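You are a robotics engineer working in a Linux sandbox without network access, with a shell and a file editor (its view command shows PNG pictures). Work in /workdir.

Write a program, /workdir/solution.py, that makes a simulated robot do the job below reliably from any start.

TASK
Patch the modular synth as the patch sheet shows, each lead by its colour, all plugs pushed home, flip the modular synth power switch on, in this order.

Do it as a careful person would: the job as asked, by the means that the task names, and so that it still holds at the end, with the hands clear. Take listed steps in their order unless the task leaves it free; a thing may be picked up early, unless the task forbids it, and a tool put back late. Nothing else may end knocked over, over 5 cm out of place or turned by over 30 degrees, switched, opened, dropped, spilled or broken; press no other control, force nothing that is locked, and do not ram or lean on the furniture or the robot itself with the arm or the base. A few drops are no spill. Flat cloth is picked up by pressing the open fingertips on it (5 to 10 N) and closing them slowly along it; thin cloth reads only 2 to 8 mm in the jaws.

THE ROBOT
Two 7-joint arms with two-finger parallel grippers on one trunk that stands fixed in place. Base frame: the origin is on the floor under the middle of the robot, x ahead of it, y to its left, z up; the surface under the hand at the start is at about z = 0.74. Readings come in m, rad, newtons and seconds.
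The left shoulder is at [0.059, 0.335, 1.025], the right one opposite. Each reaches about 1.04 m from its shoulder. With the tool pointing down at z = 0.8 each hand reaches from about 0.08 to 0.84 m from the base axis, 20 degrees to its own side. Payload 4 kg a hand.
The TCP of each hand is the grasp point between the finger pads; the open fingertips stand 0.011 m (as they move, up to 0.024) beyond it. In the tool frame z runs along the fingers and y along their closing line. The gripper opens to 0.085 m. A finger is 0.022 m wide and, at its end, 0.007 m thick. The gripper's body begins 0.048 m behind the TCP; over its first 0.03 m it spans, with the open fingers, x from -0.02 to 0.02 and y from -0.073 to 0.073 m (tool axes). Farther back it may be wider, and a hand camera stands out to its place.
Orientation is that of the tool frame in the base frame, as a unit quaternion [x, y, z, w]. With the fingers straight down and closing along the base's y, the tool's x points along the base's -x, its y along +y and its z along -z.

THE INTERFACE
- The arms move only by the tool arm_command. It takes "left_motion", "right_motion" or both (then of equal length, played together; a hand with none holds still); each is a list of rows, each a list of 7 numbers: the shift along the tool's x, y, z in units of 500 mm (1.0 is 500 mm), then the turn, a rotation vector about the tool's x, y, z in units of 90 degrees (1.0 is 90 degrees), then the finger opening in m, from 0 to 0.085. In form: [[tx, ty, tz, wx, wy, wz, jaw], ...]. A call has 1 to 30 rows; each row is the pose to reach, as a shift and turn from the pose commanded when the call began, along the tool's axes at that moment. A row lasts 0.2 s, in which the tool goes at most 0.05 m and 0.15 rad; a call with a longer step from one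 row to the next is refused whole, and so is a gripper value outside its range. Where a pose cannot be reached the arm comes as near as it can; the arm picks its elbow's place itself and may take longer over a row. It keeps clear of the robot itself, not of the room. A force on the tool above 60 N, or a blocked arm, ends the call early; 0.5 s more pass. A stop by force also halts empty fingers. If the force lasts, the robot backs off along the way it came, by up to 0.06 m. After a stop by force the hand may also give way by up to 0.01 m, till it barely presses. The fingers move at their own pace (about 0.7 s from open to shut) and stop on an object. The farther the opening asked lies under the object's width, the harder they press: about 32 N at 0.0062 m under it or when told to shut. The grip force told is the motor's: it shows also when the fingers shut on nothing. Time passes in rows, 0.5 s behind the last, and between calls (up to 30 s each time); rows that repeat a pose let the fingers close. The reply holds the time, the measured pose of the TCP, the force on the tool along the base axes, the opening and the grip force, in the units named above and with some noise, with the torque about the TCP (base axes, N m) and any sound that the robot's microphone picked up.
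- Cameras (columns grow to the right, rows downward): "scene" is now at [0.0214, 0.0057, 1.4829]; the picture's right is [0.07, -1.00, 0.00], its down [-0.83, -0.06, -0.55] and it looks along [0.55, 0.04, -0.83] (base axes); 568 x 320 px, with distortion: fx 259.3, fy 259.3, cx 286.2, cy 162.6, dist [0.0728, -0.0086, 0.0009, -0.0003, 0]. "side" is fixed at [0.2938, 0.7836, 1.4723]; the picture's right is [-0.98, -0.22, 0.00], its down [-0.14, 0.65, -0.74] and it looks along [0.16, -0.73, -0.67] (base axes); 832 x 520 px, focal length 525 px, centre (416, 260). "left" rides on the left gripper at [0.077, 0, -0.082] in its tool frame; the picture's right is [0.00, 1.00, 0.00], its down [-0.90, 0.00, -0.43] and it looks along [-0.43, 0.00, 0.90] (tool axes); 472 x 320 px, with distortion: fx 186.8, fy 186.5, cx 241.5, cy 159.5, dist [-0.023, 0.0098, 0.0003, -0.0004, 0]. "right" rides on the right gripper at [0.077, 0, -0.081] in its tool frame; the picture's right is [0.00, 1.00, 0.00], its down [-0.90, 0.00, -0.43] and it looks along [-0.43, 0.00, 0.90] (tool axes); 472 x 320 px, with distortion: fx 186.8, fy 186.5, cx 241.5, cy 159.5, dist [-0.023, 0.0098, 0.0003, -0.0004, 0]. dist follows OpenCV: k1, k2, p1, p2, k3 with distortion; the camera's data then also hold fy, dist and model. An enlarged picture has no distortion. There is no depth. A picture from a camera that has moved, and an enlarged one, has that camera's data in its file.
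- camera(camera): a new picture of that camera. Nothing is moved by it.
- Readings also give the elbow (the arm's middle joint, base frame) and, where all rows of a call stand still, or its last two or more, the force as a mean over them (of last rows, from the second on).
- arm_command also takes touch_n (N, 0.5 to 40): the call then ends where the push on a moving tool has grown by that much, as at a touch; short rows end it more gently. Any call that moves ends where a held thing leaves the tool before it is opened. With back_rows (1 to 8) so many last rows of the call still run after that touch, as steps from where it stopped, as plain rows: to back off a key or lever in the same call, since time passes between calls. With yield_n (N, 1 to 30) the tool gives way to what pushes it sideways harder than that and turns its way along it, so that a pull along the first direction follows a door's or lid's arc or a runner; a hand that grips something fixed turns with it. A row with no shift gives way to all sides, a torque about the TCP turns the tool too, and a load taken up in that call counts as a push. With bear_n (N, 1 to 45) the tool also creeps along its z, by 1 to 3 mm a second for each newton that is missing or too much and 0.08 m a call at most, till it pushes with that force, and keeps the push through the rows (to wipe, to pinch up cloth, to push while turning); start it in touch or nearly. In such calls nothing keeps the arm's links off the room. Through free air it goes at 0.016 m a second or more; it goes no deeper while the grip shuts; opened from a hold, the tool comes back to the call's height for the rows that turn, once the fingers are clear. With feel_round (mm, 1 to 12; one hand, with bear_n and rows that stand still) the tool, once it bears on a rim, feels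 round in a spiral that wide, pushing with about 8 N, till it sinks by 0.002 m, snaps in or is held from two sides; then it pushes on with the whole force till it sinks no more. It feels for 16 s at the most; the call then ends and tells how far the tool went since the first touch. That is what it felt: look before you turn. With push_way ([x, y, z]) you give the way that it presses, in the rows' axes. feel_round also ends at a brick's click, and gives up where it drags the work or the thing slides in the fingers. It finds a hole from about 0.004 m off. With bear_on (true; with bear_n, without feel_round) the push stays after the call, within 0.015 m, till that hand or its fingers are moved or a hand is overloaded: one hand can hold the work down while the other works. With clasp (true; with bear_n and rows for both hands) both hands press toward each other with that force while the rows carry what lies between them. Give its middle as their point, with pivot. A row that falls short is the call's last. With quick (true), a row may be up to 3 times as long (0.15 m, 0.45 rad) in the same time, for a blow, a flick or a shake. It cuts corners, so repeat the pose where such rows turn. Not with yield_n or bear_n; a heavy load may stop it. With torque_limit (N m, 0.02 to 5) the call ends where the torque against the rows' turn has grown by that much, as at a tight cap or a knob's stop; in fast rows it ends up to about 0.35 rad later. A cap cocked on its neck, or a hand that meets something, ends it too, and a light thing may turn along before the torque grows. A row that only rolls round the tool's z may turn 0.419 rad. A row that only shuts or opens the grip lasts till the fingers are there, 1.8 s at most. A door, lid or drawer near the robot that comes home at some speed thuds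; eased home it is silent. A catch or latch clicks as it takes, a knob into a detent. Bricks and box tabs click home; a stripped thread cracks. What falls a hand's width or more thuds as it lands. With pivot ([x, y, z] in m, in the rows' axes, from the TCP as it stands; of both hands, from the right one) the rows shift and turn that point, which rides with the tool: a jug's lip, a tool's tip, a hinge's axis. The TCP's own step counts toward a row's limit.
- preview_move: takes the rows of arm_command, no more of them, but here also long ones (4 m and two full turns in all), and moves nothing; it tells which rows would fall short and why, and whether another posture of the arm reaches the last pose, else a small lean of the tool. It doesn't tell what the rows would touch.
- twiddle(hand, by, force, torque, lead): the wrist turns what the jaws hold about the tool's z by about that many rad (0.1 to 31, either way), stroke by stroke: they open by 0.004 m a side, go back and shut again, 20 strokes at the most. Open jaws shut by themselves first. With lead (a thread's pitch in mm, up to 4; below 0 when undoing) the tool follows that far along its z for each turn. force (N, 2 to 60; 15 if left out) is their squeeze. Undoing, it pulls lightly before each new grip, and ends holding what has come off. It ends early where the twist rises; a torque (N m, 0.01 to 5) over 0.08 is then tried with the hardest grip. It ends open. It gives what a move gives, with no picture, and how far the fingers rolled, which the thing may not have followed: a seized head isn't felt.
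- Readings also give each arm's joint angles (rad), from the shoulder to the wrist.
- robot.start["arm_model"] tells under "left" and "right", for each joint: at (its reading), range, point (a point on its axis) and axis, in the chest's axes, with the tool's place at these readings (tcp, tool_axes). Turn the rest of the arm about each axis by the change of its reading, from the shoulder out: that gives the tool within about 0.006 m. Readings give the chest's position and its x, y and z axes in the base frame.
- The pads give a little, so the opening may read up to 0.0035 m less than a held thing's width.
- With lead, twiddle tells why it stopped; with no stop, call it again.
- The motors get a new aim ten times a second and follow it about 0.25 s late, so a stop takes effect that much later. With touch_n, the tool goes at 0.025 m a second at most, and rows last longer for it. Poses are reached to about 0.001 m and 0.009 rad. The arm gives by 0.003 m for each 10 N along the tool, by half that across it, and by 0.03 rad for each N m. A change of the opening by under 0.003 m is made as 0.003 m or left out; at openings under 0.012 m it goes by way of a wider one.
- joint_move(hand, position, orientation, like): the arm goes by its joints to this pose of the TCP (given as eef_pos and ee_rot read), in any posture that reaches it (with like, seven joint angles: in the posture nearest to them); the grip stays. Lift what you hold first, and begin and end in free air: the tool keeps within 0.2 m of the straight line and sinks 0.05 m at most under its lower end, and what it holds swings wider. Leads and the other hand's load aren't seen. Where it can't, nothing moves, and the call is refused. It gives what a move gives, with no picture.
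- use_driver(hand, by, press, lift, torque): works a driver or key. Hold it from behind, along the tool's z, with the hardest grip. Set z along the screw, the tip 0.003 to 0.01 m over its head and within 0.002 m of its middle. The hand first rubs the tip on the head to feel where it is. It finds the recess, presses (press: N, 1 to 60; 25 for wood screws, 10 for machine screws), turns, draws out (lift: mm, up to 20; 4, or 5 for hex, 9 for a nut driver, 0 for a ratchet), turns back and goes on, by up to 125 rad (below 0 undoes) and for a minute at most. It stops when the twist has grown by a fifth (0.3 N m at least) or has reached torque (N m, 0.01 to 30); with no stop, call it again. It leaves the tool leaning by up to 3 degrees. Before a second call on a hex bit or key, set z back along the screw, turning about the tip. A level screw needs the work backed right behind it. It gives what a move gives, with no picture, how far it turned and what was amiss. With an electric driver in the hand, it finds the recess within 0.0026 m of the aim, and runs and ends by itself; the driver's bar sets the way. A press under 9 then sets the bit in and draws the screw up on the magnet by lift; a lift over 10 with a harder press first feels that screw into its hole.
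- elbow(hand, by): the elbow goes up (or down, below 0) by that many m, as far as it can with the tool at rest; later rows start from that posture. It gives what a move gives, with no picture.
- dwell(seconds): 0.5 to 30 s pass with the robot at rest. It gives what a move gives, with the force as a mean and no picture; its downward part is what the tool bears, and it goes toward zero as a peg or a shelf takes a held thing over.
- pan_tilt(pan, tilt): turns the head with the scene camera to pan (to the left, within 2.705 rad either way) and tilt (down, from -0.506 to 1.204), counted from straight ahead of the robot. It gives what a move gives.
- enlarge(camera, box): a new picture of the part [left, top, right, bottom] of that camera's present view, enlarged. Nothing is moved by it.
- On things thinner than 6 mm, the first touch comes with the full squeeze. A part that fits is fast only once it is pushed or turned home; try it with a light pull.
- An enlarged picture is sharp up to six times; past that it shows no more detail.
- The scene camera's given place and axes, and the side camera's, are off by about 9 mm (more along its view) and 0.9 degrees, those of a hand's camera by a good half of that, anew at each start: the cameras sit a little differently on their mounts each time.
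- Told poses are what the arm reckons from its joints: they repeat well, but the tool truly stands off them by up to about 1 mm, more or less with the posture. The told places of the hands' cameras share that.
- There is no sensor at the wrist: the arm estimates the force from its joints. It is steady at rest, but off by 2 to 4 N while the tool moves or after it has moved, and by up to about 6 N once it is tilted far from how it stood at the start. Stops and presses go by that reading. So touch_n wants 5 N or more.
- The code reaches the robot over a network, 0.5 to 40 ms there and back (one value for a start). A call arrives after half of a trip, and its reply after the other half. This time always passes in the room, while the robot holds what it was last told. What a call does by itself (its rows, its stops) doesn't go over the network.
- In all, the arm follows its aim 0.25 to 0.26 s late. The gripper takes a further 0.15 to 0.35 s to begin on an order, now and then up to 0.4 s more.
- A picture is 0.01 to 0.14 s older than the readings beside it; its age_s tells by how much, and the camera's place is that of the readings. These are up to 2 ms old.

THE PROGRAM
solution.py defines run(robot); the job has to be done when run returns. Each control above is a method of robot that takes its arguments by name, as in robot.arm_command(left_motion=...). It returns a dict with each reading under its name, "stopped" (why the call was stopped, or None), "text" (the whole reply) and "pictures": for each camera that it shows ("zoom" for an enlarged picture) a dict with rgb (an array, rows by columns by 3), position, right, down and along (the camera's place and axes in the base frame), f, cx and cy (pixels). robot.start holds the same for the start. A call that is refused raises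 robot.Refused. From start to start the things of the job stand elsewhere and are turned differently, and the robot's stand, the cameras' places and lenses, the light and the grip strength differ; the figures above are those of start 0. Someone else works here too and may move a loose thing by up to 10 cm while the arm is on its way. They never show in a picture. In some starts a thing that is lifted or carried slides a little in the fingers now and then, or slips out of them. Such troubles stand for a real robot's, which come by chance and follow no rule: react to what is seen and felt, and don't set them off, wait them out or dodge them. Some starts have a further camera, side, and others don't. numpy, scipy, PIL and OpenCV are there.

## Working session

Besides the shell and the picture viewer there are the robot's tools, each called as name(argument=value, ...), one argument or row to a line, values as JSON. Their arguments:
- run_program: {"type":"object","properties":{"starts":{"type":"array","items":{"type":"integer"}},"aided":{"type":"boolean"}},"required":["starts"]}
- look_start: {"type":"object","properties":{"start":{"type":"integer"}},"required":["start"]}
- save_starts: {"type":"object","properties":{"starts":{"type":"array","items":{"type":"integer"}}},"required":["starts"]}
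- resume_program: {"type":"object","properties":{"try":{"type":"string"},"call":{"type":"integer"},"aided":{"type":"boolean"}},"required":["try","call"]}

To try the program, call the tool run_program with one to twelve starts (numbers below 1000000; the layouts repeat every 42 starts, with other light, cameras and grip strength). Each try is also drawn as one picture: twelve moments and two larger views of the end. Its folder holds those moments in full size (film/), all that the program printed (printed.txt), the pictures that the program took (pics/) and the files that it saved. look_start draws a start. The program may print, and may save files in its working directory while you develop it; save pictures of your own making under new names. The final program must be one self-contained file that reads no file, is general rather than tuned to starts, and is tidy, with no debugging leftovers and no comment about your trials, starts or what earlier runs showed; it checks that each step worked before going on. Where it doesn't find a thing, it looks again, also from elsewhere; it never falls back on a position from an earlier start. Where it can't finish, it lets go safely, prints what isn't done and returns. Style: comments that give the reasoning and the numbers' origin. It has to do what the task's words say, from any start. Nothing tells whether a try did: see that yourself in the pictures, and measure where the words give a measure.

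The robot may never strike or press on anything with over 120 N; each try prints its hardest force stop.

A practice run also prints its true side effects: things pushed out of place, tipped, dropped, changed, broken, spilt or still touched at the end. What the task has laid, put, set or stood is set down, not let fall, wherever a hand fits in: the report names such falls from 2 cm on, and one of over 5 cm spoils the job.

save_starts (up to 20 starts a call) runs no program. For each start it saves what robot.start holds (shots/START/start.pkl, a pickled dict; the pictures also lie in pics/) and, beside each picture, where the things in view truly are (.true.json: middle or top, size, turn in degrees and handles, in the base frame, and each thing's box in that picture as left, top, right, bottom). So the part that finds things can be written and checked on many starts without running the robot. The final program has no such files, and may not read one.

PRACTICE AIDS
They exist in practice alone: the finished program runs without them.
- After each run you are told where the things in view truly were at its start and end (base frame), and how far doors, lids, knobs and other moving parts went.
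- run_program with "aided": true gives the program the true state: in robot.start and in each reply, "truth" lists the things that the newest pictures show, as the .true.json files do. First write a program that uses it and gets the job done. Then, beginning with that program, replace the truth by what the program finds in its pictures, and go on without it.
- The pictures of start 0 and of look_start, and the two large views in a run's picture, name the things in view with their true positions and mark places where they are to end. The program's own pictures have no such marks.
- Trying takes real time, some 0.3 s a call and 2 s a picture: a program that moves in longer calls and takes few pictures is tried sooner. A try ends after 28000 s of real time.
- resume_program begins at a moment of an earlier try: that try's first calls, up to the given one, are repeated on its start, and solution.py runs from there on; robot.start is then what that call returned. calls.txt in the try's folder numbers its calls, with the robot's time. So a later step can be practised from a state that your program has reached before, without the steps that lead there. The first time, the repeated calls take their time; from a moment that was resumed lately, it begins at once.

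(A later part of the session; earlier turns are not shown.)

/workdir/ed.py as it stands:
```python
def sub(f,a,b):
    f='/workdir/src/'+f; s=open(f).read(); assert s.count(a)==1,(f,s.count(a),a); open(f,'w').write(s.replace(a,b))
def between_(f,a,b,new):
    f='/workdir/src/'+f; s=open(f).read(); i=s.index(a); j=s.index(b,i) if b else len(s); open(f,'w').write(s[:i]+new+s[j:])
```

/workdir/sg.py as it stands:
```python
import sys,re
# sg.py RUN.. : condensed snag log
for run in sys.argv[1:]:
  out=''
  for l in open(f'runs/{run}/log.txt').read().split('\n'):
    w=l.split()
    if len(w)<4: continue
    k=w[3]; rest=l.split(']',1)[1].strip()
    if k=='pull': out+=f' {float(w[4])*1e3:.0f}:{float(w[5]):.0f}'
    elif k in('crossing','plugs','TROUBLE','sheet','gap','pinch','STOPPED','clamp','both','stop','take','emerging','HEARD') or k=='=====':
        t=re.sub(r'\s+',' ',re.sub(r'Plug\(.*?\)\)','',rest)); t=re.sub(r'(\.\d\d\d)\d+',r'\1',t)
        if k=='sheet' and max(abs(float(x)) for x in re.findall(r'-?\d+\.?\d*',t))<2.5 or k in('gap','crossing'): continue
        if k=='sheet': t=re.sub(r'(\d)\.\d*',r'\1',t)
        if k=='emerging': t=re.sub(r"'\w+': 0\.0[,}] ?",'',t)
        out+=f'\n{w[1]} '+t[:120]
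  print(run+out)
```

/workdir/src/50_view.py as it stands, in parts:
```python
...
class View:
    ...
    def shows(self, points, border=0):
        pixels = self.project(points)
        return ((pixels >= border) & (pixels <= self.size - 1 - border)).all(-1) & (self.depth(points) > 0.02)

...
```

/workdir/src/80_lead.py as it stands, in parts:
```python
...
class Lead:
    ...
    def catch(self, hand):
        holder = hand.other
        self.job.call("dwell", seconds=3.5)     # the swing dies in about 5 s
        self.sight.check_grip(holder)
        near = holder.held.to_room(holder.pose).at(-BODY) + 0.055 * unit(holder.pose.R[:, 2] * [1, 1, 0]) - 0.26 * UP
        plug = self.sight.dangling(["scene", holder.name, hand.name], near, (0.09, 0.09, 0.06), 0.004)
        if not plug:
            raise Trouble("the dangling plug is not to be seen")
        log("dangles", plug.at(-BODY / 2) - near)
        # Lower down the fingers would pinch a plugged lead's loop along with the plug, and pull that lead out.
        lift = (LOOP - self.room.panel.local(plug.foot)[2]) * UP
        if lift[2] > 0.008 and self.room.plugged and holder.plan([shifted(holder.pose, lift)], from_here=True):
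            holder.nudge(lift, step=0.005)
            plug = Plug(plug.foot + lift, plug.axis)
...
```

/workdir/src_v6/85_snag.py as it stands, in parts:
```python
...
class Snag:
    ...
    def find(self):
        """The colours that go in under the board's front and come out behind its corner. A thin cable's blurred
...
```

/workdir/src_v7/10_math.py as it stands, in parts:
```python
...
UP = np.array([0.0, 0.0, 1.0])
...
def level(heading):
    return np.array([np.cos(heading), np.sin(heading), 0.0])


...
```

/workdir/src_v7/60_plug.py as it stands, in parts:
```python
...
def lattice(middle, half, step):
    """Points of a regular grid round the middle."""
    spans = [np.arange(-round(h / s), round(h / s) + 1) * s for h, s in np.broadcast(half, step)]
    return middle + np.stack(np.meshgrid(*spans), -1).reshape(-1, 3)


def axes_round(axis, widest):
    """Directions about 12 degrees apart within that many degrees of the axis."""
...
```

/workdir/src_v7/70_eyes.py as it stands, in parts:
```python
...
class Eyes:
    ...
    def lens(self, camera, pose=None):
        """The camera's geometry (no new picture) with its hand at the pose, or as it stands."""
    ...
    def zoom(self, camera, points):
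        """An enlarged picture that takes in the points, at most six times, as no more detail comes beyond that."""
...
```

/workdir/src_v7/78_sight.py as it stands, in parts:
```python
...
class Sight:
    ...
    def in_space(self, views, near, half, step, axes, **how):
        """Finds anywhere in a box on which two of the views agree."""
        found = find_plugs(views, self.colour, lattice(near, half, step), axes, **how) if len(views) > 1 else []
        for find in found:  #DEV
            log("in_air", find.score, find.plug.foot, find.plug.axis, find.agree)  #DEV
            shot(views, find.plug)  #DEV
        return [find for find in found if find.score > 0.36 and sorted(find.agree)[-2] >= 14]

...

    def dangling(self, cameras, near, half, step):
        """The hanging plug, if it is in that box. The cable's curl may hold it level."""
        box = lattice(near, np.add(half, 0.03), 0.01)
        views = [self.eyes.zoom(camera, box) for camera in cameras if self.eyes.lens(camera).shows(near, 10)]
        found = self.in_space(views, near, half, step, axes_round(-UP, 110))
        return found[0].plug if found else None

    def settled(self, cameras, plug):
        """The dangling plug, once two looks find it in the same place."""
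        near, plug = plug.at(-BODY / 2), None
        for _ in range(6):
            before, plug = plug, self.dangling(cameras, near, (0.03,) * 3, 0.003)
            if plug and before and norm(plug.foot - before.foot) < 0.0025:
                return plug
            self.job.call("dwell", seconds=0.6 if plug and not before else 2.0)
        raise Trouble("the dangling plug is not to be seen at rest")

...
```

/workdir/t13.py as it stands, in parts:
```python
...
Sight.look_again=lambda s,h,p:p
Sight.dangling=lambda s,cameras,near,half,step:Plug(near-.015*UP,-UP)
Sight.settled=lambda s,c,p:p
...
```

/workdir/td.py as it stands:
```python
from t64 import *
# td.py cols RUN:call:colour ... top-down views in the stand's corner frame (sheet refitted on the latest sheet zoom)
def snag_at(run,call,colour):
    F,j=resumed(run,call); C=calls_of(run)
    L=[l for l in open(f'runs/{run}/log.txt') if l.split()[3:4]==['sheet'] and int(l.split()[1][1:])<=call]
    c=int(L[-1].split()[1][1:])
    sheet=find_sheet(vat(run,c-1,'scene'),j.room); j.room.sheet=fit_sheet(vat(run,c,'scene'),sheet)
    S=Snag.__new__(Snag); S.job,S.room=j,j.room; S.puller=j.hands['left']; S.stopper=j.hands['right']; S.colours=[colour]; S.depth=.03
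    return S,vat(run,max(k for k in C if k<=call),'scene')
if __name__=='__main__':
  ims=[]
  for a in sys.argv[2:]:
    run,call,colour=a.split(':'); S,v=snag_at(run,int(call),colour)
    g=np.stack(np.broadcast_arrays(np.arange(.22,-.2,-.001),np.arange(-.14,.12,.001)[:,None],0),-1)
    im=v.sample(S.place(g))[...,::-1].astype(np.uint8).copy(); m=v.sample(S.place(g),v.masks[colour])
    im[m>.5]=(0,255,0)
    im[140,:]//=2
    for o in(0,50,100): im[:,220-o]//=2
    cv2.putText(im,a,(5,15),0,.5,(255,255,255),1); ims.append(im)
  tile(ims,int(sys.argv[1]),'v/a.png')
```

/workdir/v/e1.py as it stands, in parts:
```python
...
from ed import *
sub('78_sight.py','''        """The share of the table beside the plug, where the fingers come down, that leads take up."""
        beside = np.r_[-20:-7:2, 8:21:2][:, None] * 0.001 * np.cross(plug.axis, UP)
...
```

```bash
cd /workdir && awk '{c=substr($2,2)+0} c>=505 && c<=575' runs/056_start199/log.txt | cut -c1-150 | grep -v "registered\|push" | head -40;  awk '{c=substr($2,2)+0} c>=1365 && c<=1385' runs/056_start199/log.txt | cut -c1-150;  awk '{c=substr($2,2)+0} c>=365 && c<=376' runs/056_start8/log.txt | cut -c1-190
```

```text
[594s c506 f43] gap 0.0111 33.4
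[609s c515 f43] in_hand right 0.6855 [20.5662  1.7536 22.3285] 91.6156 0.0141 [26, 18] 0.0111
[609s c518 f44] in_air 0.5922 [0.4408 0.0236 0.9763] [ 0.1701  0.1421 -0.9751] [36, 35, 7]
[609s c518 f45] dangles [0.0305 0.0498 0.003 ]
[609s c518 f45] catch left 5.0308 [ 0.2024 -0.9793  0.    ]
[626s c525 f45] in_air 0.4095 [ 0.4105 -0.0212  0.9964] [ 0.082  -0.9899  0.1155] [14, 25]
[628s c528 f46] in_air 0.4203 [0.4069 0.0193 0.9914] [-0.0952  0.9922 -0.0805] [8, 30]
[632s c531 f47] in_air 0.3975 [ 0.4104 -0.0196  0.9974] [ 0.0851 -0.9932  0.08  ] [11, 23]
[636s c534 f48] in_air 0.3998 [0.406  0.0276 0.9972] [-0.0985  0.9951  0.0059] [12, 24]
[640s c537 f49] in_air 0.3946 [0.406  0.0278 0.9973] [-0.1002  0.9949  0.0099] [12, 24]
[644s c540 f50] in_air 0.4194 [ 0.4108 -0.0215  0.9956] [ 0.0914 -0.9887  0.1187] [12, 20]
[648s c541 f51] TROUBLE the dangling plug is not to be seen at rest
[649s c543 f51] synth ['scene'] [ 0.0594 -0.0083 -0.0316] -0.0002 0.9896
[654s c547 f51] in_hand right 0.7145 [20.4634  1.0316 22.8262] 89.8386 -0.0133 [30, 17] 0.0111
[654s c550 f52] in_air 0.7232 [ 0.4105 -0.0172  0.9684] [ 0.0111 -0.035  -0.9993] [36, 37, 29]
[654s c550 f53] dangles [ 0.0018  0.0131 -0.0091]
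[654s c550 f53] catch left 4.4497 [ 0.2022 -0.9793  0.    ]
[660s c554 f53] in_air 0.812 [ 0.4108 -0.017   0.9681] [ 0.0124 -0.0242 -0.9996] [33, 29]
[662s c557 f54] in_air 0.8143 [ 0.4107 -0.0171  0.9682] [ 0.0123 -0.0262 -0.9996] [33, 29]
[668s c560 f55] gap 0.0111 33.1
[668s c562 f55] in_hand left 0.6297 [ 7.8611 -0.5772 34.4164] 39.6046 -0.0009 [33, 8] 0.0111
[668s c564 f56] in_hand right 0.7083 [20.4596  1.4844 22.2295] 89.8058 -0.014 [32, 18] 0.0111
[680s c570 f57] let dangle right 0.1
[1632s c1365 f166] in_air 0.8738 [ 0.3509 -0.0456  1.0074] [-0.303   0.4306 -0.8501] [38, 38]
[1634s c1368 f167] in_air 0.8728 [ 0.3509 -0.0455  1.0074] [-0.299   0.4332 -0.8503] [38, 38]
[1639s c1371 f168] gap 0.0118 33.6
[1639s c1373 f168] in_hand left 0.5567 [10.1884 -0.7583 32.3515] 42.6462 0.0047 [36, 5] 0.0115
[1639s c1375 f169] in_hand right 0.6383 [ 9.6377  0.5052 35.194 ] 39.9501 0.0065 [37, 2] 0.0118
[1639s c1376 f170] synth ['scene'] [ 0.0126  0.0093 -0.0239] -0.0 0.9635
[1649s c1379 f170] STOPPED stopped (left hand): the held thing left the tool; the commanded pose is now the measured one
[1649s c1379 f170] TROUBLE the plug slipped from the left hand
[1653s c1383 f170] synth ['scene'] [ 0.0262  0.0864 -0.0219] -0.0002 0.7604
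[496s c365 f19] push 4.8 [-4.1 -4.4 11.5] 0
[497s c366 f19] push 5.9 [-6.5 -5.3 16.3] 0
[499s c367 f19] push 6.6 [-6.5 -4.2 19.5] 0
[500s c368 f19] HEARD : snap
[500s c368 f19] push 10.6 [-6.7 -3.6 17.3] 1
[504s c371 f19] second left [ 0.4481 -0.894   0.    ] [ 0.042 -0.105  0.09 ]
[510s c374 f19] STOPPED stopped (left hand): the held thing left the tool; the commanded pose is now the measured one
[510s c374 f19] TROUBLE the right arm was stopped (stopped (left hand): the held thing left the tool; the commanded pose is now the measured one)
```

```bash
cd /workdir && grep -h "in_air" runs/038_start*/log.txt runs/052_start*/log.txt runs/056_start*/log.txt | awk '{print $5}' | python -c "
import sys,numpy as np
a=np.array([float(x) for x in sys.stdin]);print(len(a),np.histogram(a,np.arange(.2,1.05,.05)))"; grep -H "in_air 0.\(4[3-9]\|5[0-7]\)" runs/038_start*/log.txt runs/052_start*/log.txt runs/056_start*/log.txt | cut -c6-150
```

```text
772 (array([ 10,  15,  15,  13,  32,  13,  16,  39,  65,  81, 132, 154, 151,
        22,   0,   0]), array([0.2 , 0.25, 0.3 , 0.35, 0.4 , 0.45, 0.5 , 0.55, 0.6 , 0.65, 0.7 ,
       0.75, 0.8 , 0.85, 0.9 , 0.95, 1.  ]))
038_start127/log.txt:[722s c589 f57] in_air 0.5691 [0.4825 0.0847 0.9617] [ 0.0189  0.0099 -0.9998] [21, 32, 36]
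038_start128/log.txt:[216s c173 f11] in_air 0.4462 [ 0.4819 -0.0326  0.9319] [ 0.2304  0.0529 -0.9717] [17, 30, 2]
038_start130/log.txt:[220s c173 f11] in_air 0.5207 [0.4606 0.1742 0.9578] [ 0.0323  0.0228 -0.9992] [34, 31, 0]
038_start131/log.txt:[753s c607 f61] in_air 0.5496 [0.5513 0.0383 0.9258] [-0.0163 -0.0194 -0.9997] [33, 36]
038_start131/log.txt:[756s c610 f62] in_air 0.5522 [0.5514 0.0382 0.9178] [-0.0121 -0.0149 -0.9998] [37, 27]
038_start131/log.txt:[760s c613 f63] in_air 0.5625 [0.5513 0.0383 0.9258] [-0.0144 -0.0158 -0.9998] [34, 37]
038_start131/log.txt:[764s c616 f64] in_air 0.5426 [0.5513 0.0382 0.9257] [-0.014  -0.0204 -0.9997] [32, 37]
038_start132/log.txt:[695s c565 f54] in_air 0.5721 [ 0.4857 -0.1001  0.9643] [-0.0125 -0.0013 -0.9999] [38, 38, 36]
038_start132/log.txt:[703s c569 f55] in_air 0.5242 [ 0.4863 -0.1     0.9648] [-0.0262  0.0053 -0.9996] [38, 37]
038_start132/log.txt:[705s c572 f56] in_air 0.5396 [ 0.4863 -0.1     0.9648] [-0.0313  0.0088 -0.9995] [38, 35]
038_start133/log.txt:[700s c565 f52] in_air 0.5287 [ 0.4875 -0.0557  0.9624] [-0.0066 -0.0288 -0.9996] [38, 38, 31]
038_start133/log.txt:[708s c569 f53] in_air 0.5677 [ 0.4861 -0.0541  0.9632] [-0.0388 -0.0069 -0.9992] [38, 37]
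038_start133/log.txt:[845s c691 f68] in_air 0.5669 [0.4486 0.1342 0.9646] [-0.0351  0.0045 -0.9994] [33, 24, 0]
038_start153/log.txt:[744s c602 f60] in_air 0.5771 [ 0.496  -0.0838  0.9299] [ 0.0119  0.0049 -0.9999] [33, 33]
052_start168/log.txt:[784s c640 f68] in_air 0.5609 [ 0.4884 -0.1839  0.9665] [ 0.0102  0.0261 -0.9996] [37, 29]
052_start179/log.txt:[398s c339 f33] in_air 0.4943 [0.6537 0.2544 0.7926] [ 0.3198  0.9352 -0.152 ] [37, 16, 0]
052_start179/log.txt:[398s c339 f34] in_air 0.4507 [0.643  0.2509 0.8031] [ 0.2442  0.9671 -0.0705] [38, 5, 0]
052_start179/log.txt:[398s c342 f36] in_air 0.5251 [ 0.5976 -0.0388  0.7485] [0.207 0.977 0.052] [23, 13, 19]
052_start183/log.txt:[769s c634 f66] in_air 0.5767 [0.5164 0.0201 0.9639] [-0.014  -0.0237 -0.9996] [38, 38]
052_start183/log.txt:[771s c637 f67] in_air 0.5648 [0.5163 0.0202 0.964 ] [-0.0174 -0.0209 -0.9996] [38, 38]
052_start188/log.txt:[145s c85 f1] in_air 0.4863 [ 0.5787 -0.0805  0.9674] [ 0.0644 -0.1219 -0.9905] [33, 29, 0]
052_start188/log.txt:[463s c382 f37] in_air 0.4413 [ 0.5867 -0.2698  0.7956] [-0.9743 -0.0004  0.2254] [20, 5, 21]
052_start188/log.txt:[463s c382 f38] in_air 0.4345 [ 0.5715 -0.2519  0.815 ] [-0.5606  0.7155  0.417 ] [10, 30, 3]
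052_start188/log.txt:[765s c634 f69] in_air 0.5245 [ 0.5879 -0.1752  0.9607] [ 0.006   0.0256 -0.9997] [38, 36, 2]
052_start188/log.txt:[773s c638 f70] in_air 0.5738 [ 0.588  -0.1769  0.9589] [-0.0248  0.037  -0.999 ] [38, 27]
052_start188/log.txt:[776s c641 f71] in_air 0.5579 [ 0.588  -0.177   0.9589] [-0.0265  0.0347 -0.999 ] [38, 28]
052_start195/log.txt:[733s c605 f62] in_air 0.4782 [ 0.4871 -0.0822  0.9246] [-0.1176  0.0047 -0.993 ] [25, 20, 21]
052_start195/log.txt:[741s c609 f63] in_air 0.5778 [ 0.4909 -0.0834  0.9256] [-0.0032 -0.0033 -1.    ] [30, 33]
052_start195/log.txt:[744s c612 f64] in_air 0.5611 [ 0.4909 -0.0835  0.9256] [-0.0063 -0.0097 -0.9999] [29, 33]
052_start195/log.txt:[781s c639 f69] in_air 0.567 [ 0.4489 -0.1215  0.9795] [-0.0836  0.0681 -0.9942] [29, 37]
052_start195/log.txt:[784s c642 f70] in_air 0.563 [ 0.449  -0.1215  0.9796] [-0.0797  0.0671 -0.9946] [29, 37]
052_start197/log.txt:[710s c602 f59] in_air 0.4967 [ 0.5179 -0.0511  0.9603] [ 0.0023 -0.1807 -0.9835] [21, 28, 27]
052_start197/log.txt:[718s c606 f60] in_air 0.5667 [ 0.5164 -0.0502  0.962 ] [ 0.0465 -0.0088 -0.9989] [37, 25]
052_start197/log.txt:[721s c609 f61] in_air 0.5554 [ 0.5164 -0.0502  0.9619] [ 0.0384 -0.0059 -0.9992] [38, 26]
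052_start199/log.txt:[345s c312 f32] in_air 0.5328 [ 0.3201 -0.0392  0.7752] [-0.079  -0.7577 -0.6478] [35, 20, 2]
052_start199/log.txt:[478s c409 f50] in_air 0.4302 [ 0.4532 -0.0017  0.9426] [ 0.5301 -0.5704 -0.6274] [0, 37]
052_start199/log.txt:[482s c412 f51] in_air 0.4417 [ 0.4528 -0.0025  0.9428] [ 0.4373 -0.6948 -0.571 ] [0, 38]
052_start199/log.txt:[486s c415 f52] in_air 0.4426 [ 0.4517 -0.0029  0.9438] [ 0.4318 -0.7047 -0.5629] [0, 38]
052_start199/log.txt:[490s c418 f53] in_air 0.4335 [ 0.4527 -0.0024  0.9429] [ 0.435  -0.6961 -0.5711] [0, 38]
052_start199/log.txt:[493s c421 f54] in_air 0.4385 [ 0.4539 -0.0019  0.9418] [ 0.4428 -0.6856 -0.5779] [0, 37]
052_start199/log.txt:[497s c424 f55] in_air 0.441 [ 0.4508 -0.0032  0.9445] [ 0.4297 -0.7061 -0.5628] [0, 38]
052_start199/log.txt:[519s c446 f58] in_air 0.4358 [ 0.4268 -0.0177  0.9474] [ 0.0507 -0.7631 -0.6443] [0, 37]
052_start199/log.txt:[523s c449 f59] in_air 0.4339 [ 0.4284 -0.0175  0.9456] [ 0.0417 -0.7695 -0.6372] [0, 36]
052_start199/log.txt:[527s c452 f60] in_air 0.4372 [ 0.428  -0.0176  0.946 ] [ 0.0451 -0.767  -0.64  ] [0, 36]
052_start199/log.txt:[531s c455 f61] in_air 0.4337 [ 0.4279 -0.0175  0.9461] [ 0.054  -0.7633 -0.6438] [0, 35]
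052_start199/log.txt:[534s c458 f62] in_air 0.4328 [ 0.4277 -0.0174  0.9465] [ 0.0715 -0.753  -0.6541] [0, 36]
052_start199/log.txt:[538s c461 f63] in_air 0.4428 [ 0.4274 -0.0176  0.9467] [ 0.0315 -0.7733 -0.6332] [0, 38]
052_start199/log.txt:[1026s c889 f115] in_air 0.5746 [ 0.4229 -0.0655  0.9272] [-0.005  -0.0296 -0.9996] [38, 38]
052_start199/log.txt:[1399s c1233 f154] in_air 0.5229 [0.2917 0.1732 0.7711] [-0.1969 -0.8405  0.5047] [37, 2, 21]
052_start199/log.txt:[1438s c1272 f160] in_air 0.453 [0.2816 0.1682 0.7923] [-0.2735 -0.8435  0.4622] [32, 0, 9]
052_start199/log.txt:[1480s c1320 f167] in_air 0.4504 [0.6191 0.1006 0.7884] [-0.5704 -0.7167  0.4012] [10, 0, 32]
052_start203/log.txt:[352s c298 f20] in_air 0.521 [0.442  0.1768 0.9621] [-0.0544 -0.0045 -0.9985] [33, 33, 15]
056_start19/log.txt:[870s c675 f38] in_air 0.4807 [ 0.4048 -0.0169  1.0107] [-0.7415  0.5261 -0.4165] [0, 36, 0]
056_start19/log.txt:[880s c685 f40] in_air 0.4976 [0.4004 0.0048 1.0295] [-0.5931  0.4765 -0.6489] [38, 9, 0]
056_start19/log.txt:[891s c694 f42] in_air 0.485 [ 0.4176 -0.0117  1.0181] [-0.5275 -0.0078 -0.8495] [0, 36, 0]
056_start19/log.txt:[901s c703 f44] in_air 0.5173 [ 0.4088 -0.0045  1.0387] [-0.8038  0.1404 -0.578 ] [1, 36, 0]
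056_start19/log.txt:[912s c712 f46] in_air 0.4772 [ 0.4002 -0.0059  1.0342] [-0.7173  0.3926 -0.5756] [0, 37, 0]
056_start19/log.txt:[921s c721 f48] in_air 0.5189 [0.3974 0.004  1.0369] [-0.8268  0.4197 -0.3744] [38, 14, 0]
056_start19/log.txt:[1069s c826 f62] in_air 0.5765 [ 0.374  -0.032   1.0137] [ 0.6097 -0.4797 -0.631 ] [18, 30]
056_start19/log.txt:[1739s c1392 f125] in_air 0.4601 [0.2562 0.0201 0.8232] [ 0.0097 -0.9895  0.1443] [0, 32, 5]
056_start19/log.txt:[1739s c1392 f126] in_air 0.4312 [0.2714 0.1243 0.844 ] [ 0.248  -0.3311  0.9104] [0, 16, 22]
056_start19/log.txt:[1739s c1392 f127] in_air 0.4341 [0.2615 0.0441 0.849 ] [ 0.0933 -0.6883  0.7194] [0, 27, 10]
056_start199/log.txt:[991s c817 f90] in_air 0.5553 [ 0.4143 -0.0725  0.9662] [-0.0289  0.0036 -0.9996] [38, 27, 14]
056_start199/log.txt:[1000s c821 f91] in_air 0.5528 [ 0.4164 -0.0743  0.9679] [-0.0408 -0.0061 -0.9991] [32, 36]
056_start199/log.txt:[1002s c824 f92] in_air 0.5347 [ 0.4164 -0.0742  0.9677] [-0.0391 -0.0042 -0.9992] [32, 36]
056_start199/log.txt:[1536s c1301 f149] in_air 0.5186 [0.6155 0.1221 0.7653] [-0.5714  0.2156  0.7918] [18, 30, 6]
056_start199/log.txt:[1536s c1304 f154] in_air 0.5589 [ 0.3352 -0.0729  0.7319] [-0.8639 -0.0983 -0.494 ] [0, 29, 14]
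056_start199/log.txt:[1536s c1307 f155] in_air 0.4761 [ 0.3243 -0.2062  0.8108] [ 0.8895 -0.1721  0.4232] [19, 0, 28]
056_start3/log.txt:[768s c639 f48] in_air 0.5794 [ 0.4814 -0.1242  0.9661] [ 0.0012 -0.0124 -0.9999] [38, 26]
056_start3/log.txt:[770s c642 f49] in_air 0.5479 [ 0.4814 -0.1242  0.9661] [ 0.0022 -0.014  -0.9999] [38, 27]
```

```bash
cd /workdir && export OMP_NUM_THREADS=1 && python - <<'E'
from ed import *
between_('78_sight.py','    def dangling(self','    def settled(self','''    def dangling(self, cameras, near, half):
        """The hanging plug, sought in that box and, unless it is clear there, in one twice as big:
        it may swing, and the cable's curl may hold it up level."""
        found = []
        for half in np.outer((1, 2), half):
            views = [self.eyes.zoom(camera, lattice(near, half + 0.03, 0.01)) for camera in cameras if self.eyes.lens(camera).shows(near, 10)]
            found += self.in_space(views, near, half, 0.002 + half.max() / 40, axes_round(-UP, 110))
            if found and found[0].score > 0.5:
                break
        return max(found, key=lambda find: find.score).plug if found else None

''')
sub('78_sight.py','(0.03,) * 3, 0.003)','(0.03,) * 3)')
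sub('78_sight.py','find.score > 0.36 and sorted','find.score > 0.44 and sorted')
sub('80_lead.py','(0.09, 0.09, 0.06), 0.004)','(0.075, 0.075, 0.06))')
E
sed -i 's/lambda s,cameras,near,half,step:/lambda s,cameras,near,half:/' t13.py; ./build.sh; sed -n '/def dangling/,/def in_hand/p' src/78_sight.py | head -30; python td.py 4 056_start3:48:pink 056_start3:75:pink 056_start3:122:pink 056_start3:149:pink 056_start23:46:pink 056_start23:108:pink 056_start23:139:pink 056_start199:45:pink 056_start38:47:purple 056_start38:75:purple 056_start38:135:purple 056_start38:267:purple
```

```text
    def dangling(self, cameras, near, half):
        """The hanging plug, sought in that box and, unless it is clear there, in one twice as big:
        it may swing, and the cable's curl may hold it up level."""
        found = []
        for half in np.outer((1, 2), half):
            views = [self.eyes.zoom(camera, lattice(near, half + 0.03, 0.01)) for camera in cameras if self.eyes.lens(camera).shows(near, 10)]
            found += self.in_space(views, near, half, 0.002 + half.max() / 40, axes_round(-UP, 110))
            if found and found[0].score > 0.5:
                break
        return max(found, key=lambda find: find.score).plug if found else None

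    def settled(self, cameras, plug):
        """The dangling plug, once two looks find it in the same place."""
        near, plug = plug.at(-BODY / 2), None
        for _ in range(6):
            before, plug = plug, self.dangling(cameras, near, (0.03,) * 3)
            if plug and before and norm(plug.foot - before.foot) < 0.0025:
                return plug
            self.job.call("dwell", seconds=0.6 if plug and not before else 2.0)
        raise Trouble("the dangling plug is not to be seen at rest")

    def in_hand(self, hand, cameras, mounts):
```

View /workdir/v/a.png

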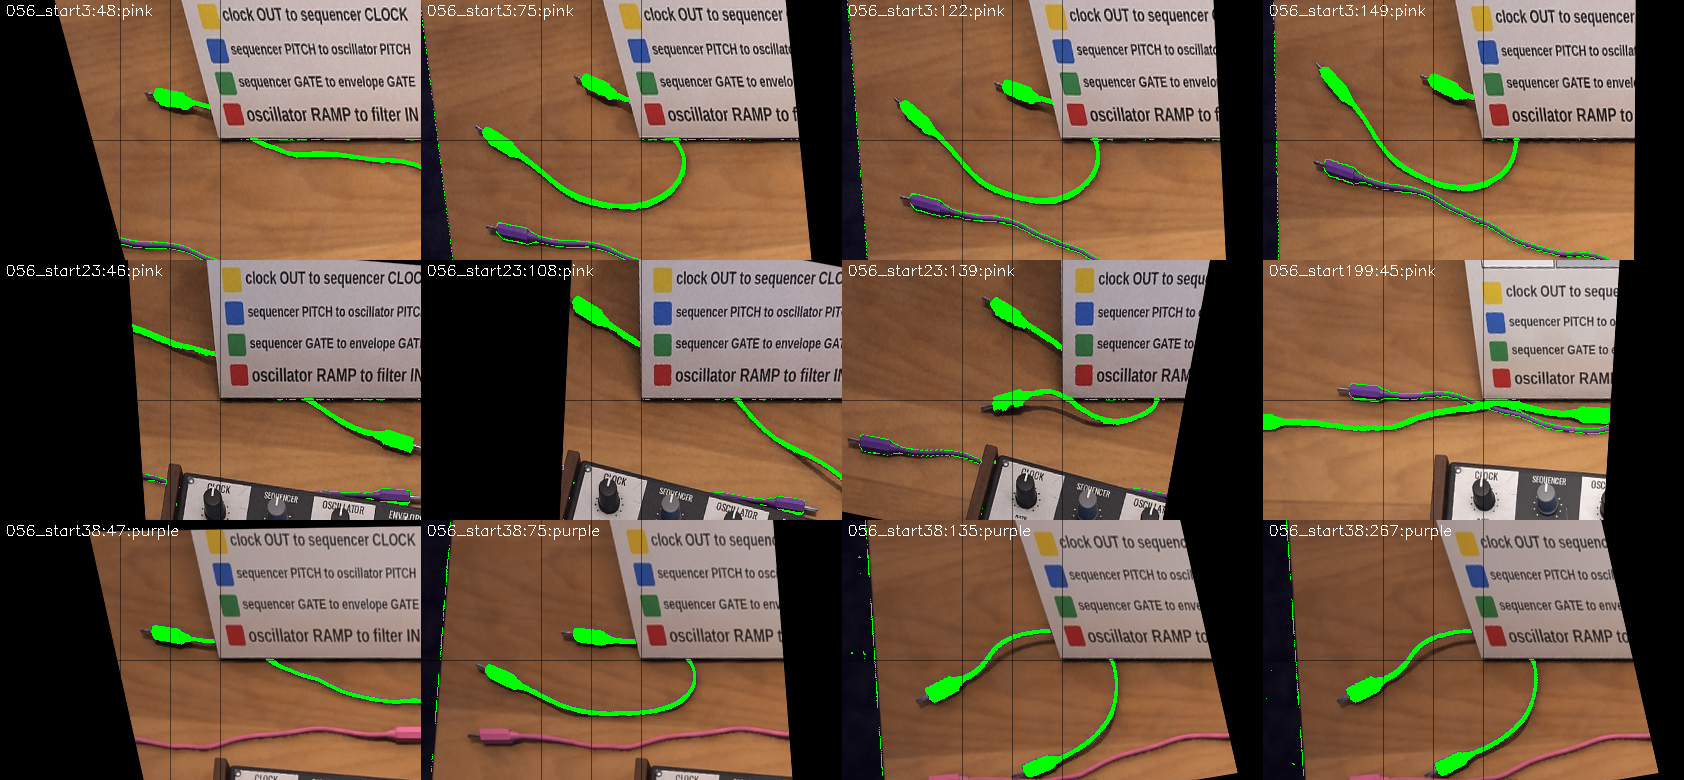

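```bash
cd /workdir && python sg.py 053_start3 054_start3 055_start23 054_start23 056_start8 056_start19 056_start11| grep -v "=====\|HEARD\|emerging" | cut -c1-200 | head -120; grep "gap\|crowding\|touch" runs/056_start38/log.txt | head -14
```

```text
053_start3
c46 plugs ['pink'] [ 0.032 -0.035 0.002] [-0.259 0.046 0.002] 0.035 0.077 0.229
c48 take left 8.206 [ 0.278 -0.1 -0.955] 0 0.022 [ 0.292 -0.039 -0.955]
c72 sheet [-12 -5 0] 3
c75 plugs ['pink'] [ 0.031 -0.030 0.002] [-0.257 0.039 0.002] 0.035 0.076 0.226
c77 take left 24.735 [-0.000 -0.000 -1. ] -0.55 0.034 [ 0.413 -0.456 -0.787]
c96 sheet [-2 2 0] 0
c96 stop 8.995 [ 0.817 0.391 -0.422] 4:4 10:7 12:12 21:15 27:17 32:22 34:26 40:29
c112 STOPPED stopped in row 5 (left hand): the arm was blocked; the commanded pose is now the measured one 50:-0
c130 sheet [-2 40 -0] -4
c133 plugs ['pink'] [ 0.064 -0.009 0.002] [-0.231 0.038 0.002] 0.033 0.101 0.202
c135 take left 4.474 [ 0.000 0.000 -1. ] 0 0.022 [ 0.291 0.380 -0.877]
c162 plugs ['pink'] [ 0.061 -0.009 0.002] [0.113 0.032 0.002] 0.039 0.103 0.161
c163 clamp 12.693 [-0.021 -0.015] [ 0.413 -0.762 -0.497]
c175 both 0.002 [ 0.4 -1.9 2.2]
c179 sheet [2 5 0] -0
c179 stop 8.615 [ 0.849 0.315 -0.422] 3:8 5:13 12:16 27:15 42:10 49:16 55:19 84:9 86:15 109:7 114:7
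c209 sheet [ 1 13 0] -6
054_start3
c48 plugs ['pink'] [ 0.032 -0.035 0.002] [-0.259 0.046 0.002] 0.033 0.075 0.230
c48 take left 9.514 [-0. -0.000 -1. ] -0.3 0.028 [ 0.383 0.717 -0.582]
c74 plugs ['pink'] [ 0.028 -0.041 0.002] [0.122 0.024 0.002] 0.033 0.075 0.162
c74 take left 8.597 [ 0.264 -0.131 -0.955] 0 0.022 [ 0.292 -0.040 -0.955]
c97 sheet [-13 -3 0] 3
c99 plugs ['pink'] [ 0.027 -0.036 0.002] [ 0.130 -0.001 0.002] 0.031 0.071 0.166
c99 take left 26.282 [ 0.286 -0.070 -0.955] 0 0.022 [ 0.412 -0.457 -0.787]
c118 stop 8.556 [ 0.818 0.39 -0.422] 4:5 15:6 26:8 36:9 48:8 63:8 72:9
c151 sheet [ 7 1 -0] -2
c153 plugs ['pink'] [0.097 0.001 0.002] [0.127 0.053 0.002] 0.004 0.102 0.148
c155 take left 1.877 [ 0.000 0.000 -1. ] 0 0.022 [ 0.301 0.386 -0.871]
c181 plugs ['pink'] [0.135 0.008 0.002] [0.096 0.002 0.002] 0.004 0.144 0.102
c183 take left 5.931 [-0.000 0.000 -1. ] -0.3 0.028 [ 0.23 -0.455 -0.859]
c207 sheet [ 0 3 -0] -0
c209 plugs ['pink'] [ 0.096 -0.004 0.002] [0.135 0.057 0.002] 0.005 0.103 0.155
c211 take left 1.953 [-0.000 -0.000 -1. ] 0 0.022 [ 0.304 0.384 -0.871]
c236 plugs ['pink'] [0.137 0.012 0.002] [ 0.096 -0.001 0.002] 0.004 0.146 0.102
c238 take left 5.995 [ 0.000 -0.000 -1. ] -0.3 0.028 [ 0.226 -0.457 -0.859]
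c264 plugs ['pink'] [ 0.095 -0.006 0.002] [0.138 0.073 0.002] 0.005 0.103 0.163
c266 take left 2.034 [ 0. 0.000 -1. ] 0 0.022 [ 0.305 0.382 -0.871]
c293 plugs ['pink'] [0.136 0.011 0.002] [ 0.095 -0.008 0.002] 0.005 0.146 0.103
c295 take left 6.396 [ 0. -0.000 -1. ] -0.3 0.028 [ 0.224 -0.458 -0.859]
055_start23 4:5 5:12 7:13 11:20 13:25 16:30 22:31 28:30 36:32 41:31 47:31 52:31 58:31 62:32 66:33 68:31 74:32 77:32 82:32 85:33 88:33 90:33 92:33 94:34 158:1
054_start23
c46 plugs ['pink'] [ 0.116 -0.079 0.002] [-0.162 0.038 0.002] 0.087 0.218 0.085
c46 take right 17.440 [ 0.287 -0.067 -0.955] 0 0.022 [ 0.294 0.026 -0.955]
c65 sheet [ 4 6 -0] -1
c71 pinch 0.005 [-2.4 2.1 0.5] [ 0.097 -0.949 -0.299] 1:7 2:15 6:18 12:23 20:25 29:29 37:29 47:31 54:32 65:34
c99 sheet [ 34 -12 0 ] 11
c102 plugs ['pink'] [ 0.038 -0.096 0.002] [-0.193 0.099 0.002] 0.074 0.148 0.155
c102 take left 8.732 [ 0.000 0.000 -1. ] -0.3 0.028 [ 0.313 0.524 -0.791]
c129 sheet [-5 -2 0] 1
c131 plugs ['pink'] [ 0.029 -0.104 0.002] [ 0.065 -0.012 0.002] -0.005 0.118 0.071
c133 take left 8.603 [-0. -0. -1.] -0.55 0.034 [ 0.56 -0.273 -0.782]
c160 sheet [-12 54 -0] -3
c162 plugs ['pink'] [ 0.063 -0.001 0.002] [0.058 0.031 0.002] 0.076 0.140 0.144
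c164 clamp 5.158 [0.046 0.008 0.013] [ 0.177 -0.763 -0.621]
c177 both 0.003 [-0.8 0.2 0.9]
c181 stop 3.113 [ 0.688 0.16 -0.707] 5:5 5:12 7:17 13:19 15:25 17:29 20:35 22:36 25:36 27:37 30:37
c201 STOPPED stopped in row 4 (right hand): the arm was blocked (hand on something outside); the commanded pose is now the me 31:2
c214 sheet [-42 73 -0] -5
c227 sheet [ 19 -44 0] 1
c229 plugs ['pink'] [ 0.069 -0.004 0.002] [0.053 0.005 0.002] 0.059 0.128 0.114
c231 take left 1.103 [-0.000 0.000 -1. ] 0 0.022 [-0. 0. -1.]
c242 TROUBLE the fingers missed the plug
c258 plugs ['pink'] [ 0.065 -0.000 0.002] [0.053 0.005 0.002] 0.059 0.125 0.114
c260 take left 0.856 [-0.000 0.000 -1. ] 0 0.022 [ 0.087 -0.413 -0.906]
c272 TROUBLE the fingers missed the plug
c288 plugs ['pink'] [ 0.065 -0.004 0.002] [0.053 0.005 0.002] 0.059 0.124 0.114
c290 take left 0.854 [-0.000 0.000 -1. ] 0 0.022 [ 0.087 -0.413 -0.906]
c304 TROUBLE the fingers missed the plug
c317 plugs ['pink'] [0.057 0.004 0.002] [0.053 0.005 0.002] 0.059 0.160 0.114
c319 take left 0.699 [ 0.000 -0.000 -1. ] 0 0.022 [-0. 0. -1.]
c329 TROUBLE the fingers missed the plug
c348 plugs ['pink'] [ 0.072 -0.002 0.002] [0.053 0.005 0.002] 0.059 0.131 0.114
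c350 take left 1.016 [ 0.000 -0.000 -1. ] 0 0.022 [ 0.087 -0.413 -0.906]
c362 TROUBLE the fingers missed the plug
056_start8
c46 plugs ['pink'] [ 0.151 -0.088 0.002] [-0.116 0.057 0.002] 0.016 0.189 0.115
c47 take left 4.929 [ 0. 0.000 -1. ] 0 0.022 [ 0.140 0.461 -0.876]
c75 plugs ['pink'] [ 0.151 -0.085 0.002] [0.088 0.015 0.002] 0.01 0.183 0.100
c77 clamp 2.330 [ 0.066 -0.02 0.013] [ 0.165 -0.765 -0.621]
c91 both 0.003 [0.1 0.4 1.6]
c95 stop 0.234 [ 0.691 0.149 -0.707] 7:4 14:7 21:10 30:11 38:11 72:1
c138 plugs ['pink'] [ 0.153 -0.006 0.002] [0.082 0.013 0.002] 0.005 0.159 0.088
c140 clamp 1.196 [0.066 0.008 0.013] [ 0.168 -0.765 -0.621]
c152 both 0.003 [1.1 1.6 1.8]
c156 stop 0.223 [ 0.690 0.151 -0.707] 12:1 25:-0 37:1 48:-0
c374 STOPPED stopped (left hand): the held thing left the tool; the commanded pose is now the measured one
c374 TROUBLE the right arm was stopped (stopped (left hand): the held thing left the tool; the commanded pose is now the meas
056_start19
c46 plugs ['pink'] [ 0.168 -0.120 0.002] [-0.091 0.037 0.002] 0.04 0.240 0.063
c46 take right 11.119 [-0. -0.000 -1. ] 0 0.022 [ 0.292 0.044 -0.955]
c63 sheet [ 3 4 -0] -1
c69 pinch 0.003 [-0.4 -2.7 2.7] [-0.170 -0.848 -0.501] 1:10 5:16 13:17 21:17 29:20 36:24 47:24 57:25 68:20 75:28
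c98 sheet [-0 -9 0] 1
c101 plugs ['pink'] [ 0.095 -0.11 0.002] [-0.136 0.084 0.002] 0.019 0.159 0.145
c102 take left 8.331 [ 0.000 0.000 -1. ] -0.3 0.028 [ 0.170 0.455 -0.874 ]
c131 plugs ['pink'] [ 0.095 -0.111 0.002] [ 0.118 -0.003 0.002] 0.011 0.155 0.131
c134 take left 5.363 [ 0. 0.000 -1. ] 0.3 0.028 [ 0.012 0.422 -0.906]
c162 plugs ['pink'] [ 0.124 -0.043 0.002] [ 0.117 -0.002 0.002] 0.012 0.147 0.131
c164 clamp 0.930 [ 0.086 -0.025 0.013] [ 0.13 -0.772 -0.621]
c176 both 0.003 [ 0.8 -2.1 -0.1]
c180 stop 0.157 [ 0.565 0.095 -0.819] 8:4 9:10 10:15 12:21 14:26 18:28 22:27 24:29 29:28 31:29
c198 STOPPED stopped in row 5 (right hand): the arm was blocked (hand on something outside); the commanded pose is now the me 31:-0
c210 sheet [-40 67 0] -7
c225 sheet [ 4 -5 -0] -0
c227 plugs ['pink'] [ 0.062 -0.007 0.002] [0.05 0.010 0.002] 0.005 0.068 0.056
c227 take left 10.488 [ 0. 0.000 -1. ] 0 0.022 [-0.030 -0.765 -0.642]
c245 stop 0.179 [ 0.573 0.023 -0.819] 12:-1 25:0 37:2 48:1 61:0 72:-0 84:1 96:1 109:3
c285 plugs ['pink'] [ 0.149 -0.012 0.002] [0.122 0.04 0.002] 0.005 0.154 0.136
c287 clamp 1.133 [0.086 0.002 0.013] [ 0.031 -0.782 -0.621]
c300 both 0.003 [-2.1 -2. -0.4]
c304 stop 0.179 [ 0.573 0.023 -0.819] 12:-2 24:-1 36:-1 48:2
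c659 TROUBLE the plug does not go home
c675 TROUBLE the dangling plug is not to be seen
c685 TROUBLE the dangling plug is not to be seen
c694 TROUBLE the dangling plug is not to be seen
c703 TROUBLE the dangling plug is not to be seen
c712 TROUBLE the dangling plug is not to be seen
c1371 TROUBLE the left hand has no clear way
[80s c48 f0] crowding 0.0797
[100s c57 f0] touch [-0.0002 -0.     -0.0027] False [-0.6 -0.4  4.5]
[102s c59 f0] gap 0.0115 39.8
[146s c84 f0] touch [-0.0002 -0.0001 -0.0029] True [-1.7  0.5  2.3]
[148s c86 f0] gap 0.0111 39.8
[216s c136 f0] crowding 0.3072
[228s c143 f0] touch [0.0007 0.0005 0.0009] True [-0.2  0.4  2.7]
[231s c145 f0] gap 0.0 30.1
[243s c158 f0] crowding 0.2906
[255s c165 f0] touch [-0.0002  0.0001  0.0007] True [-2.6  0.7  2.2]
[258s c167 f0] gap 0.0 30.3
[269s c180 f0] crowding 0.2739
[281s c187 f0] touch [ 0.0004 -0.      0.0008] True [-1.1  1.5  2.5]
[284s c189 f0] gap 0.0 30.3
```

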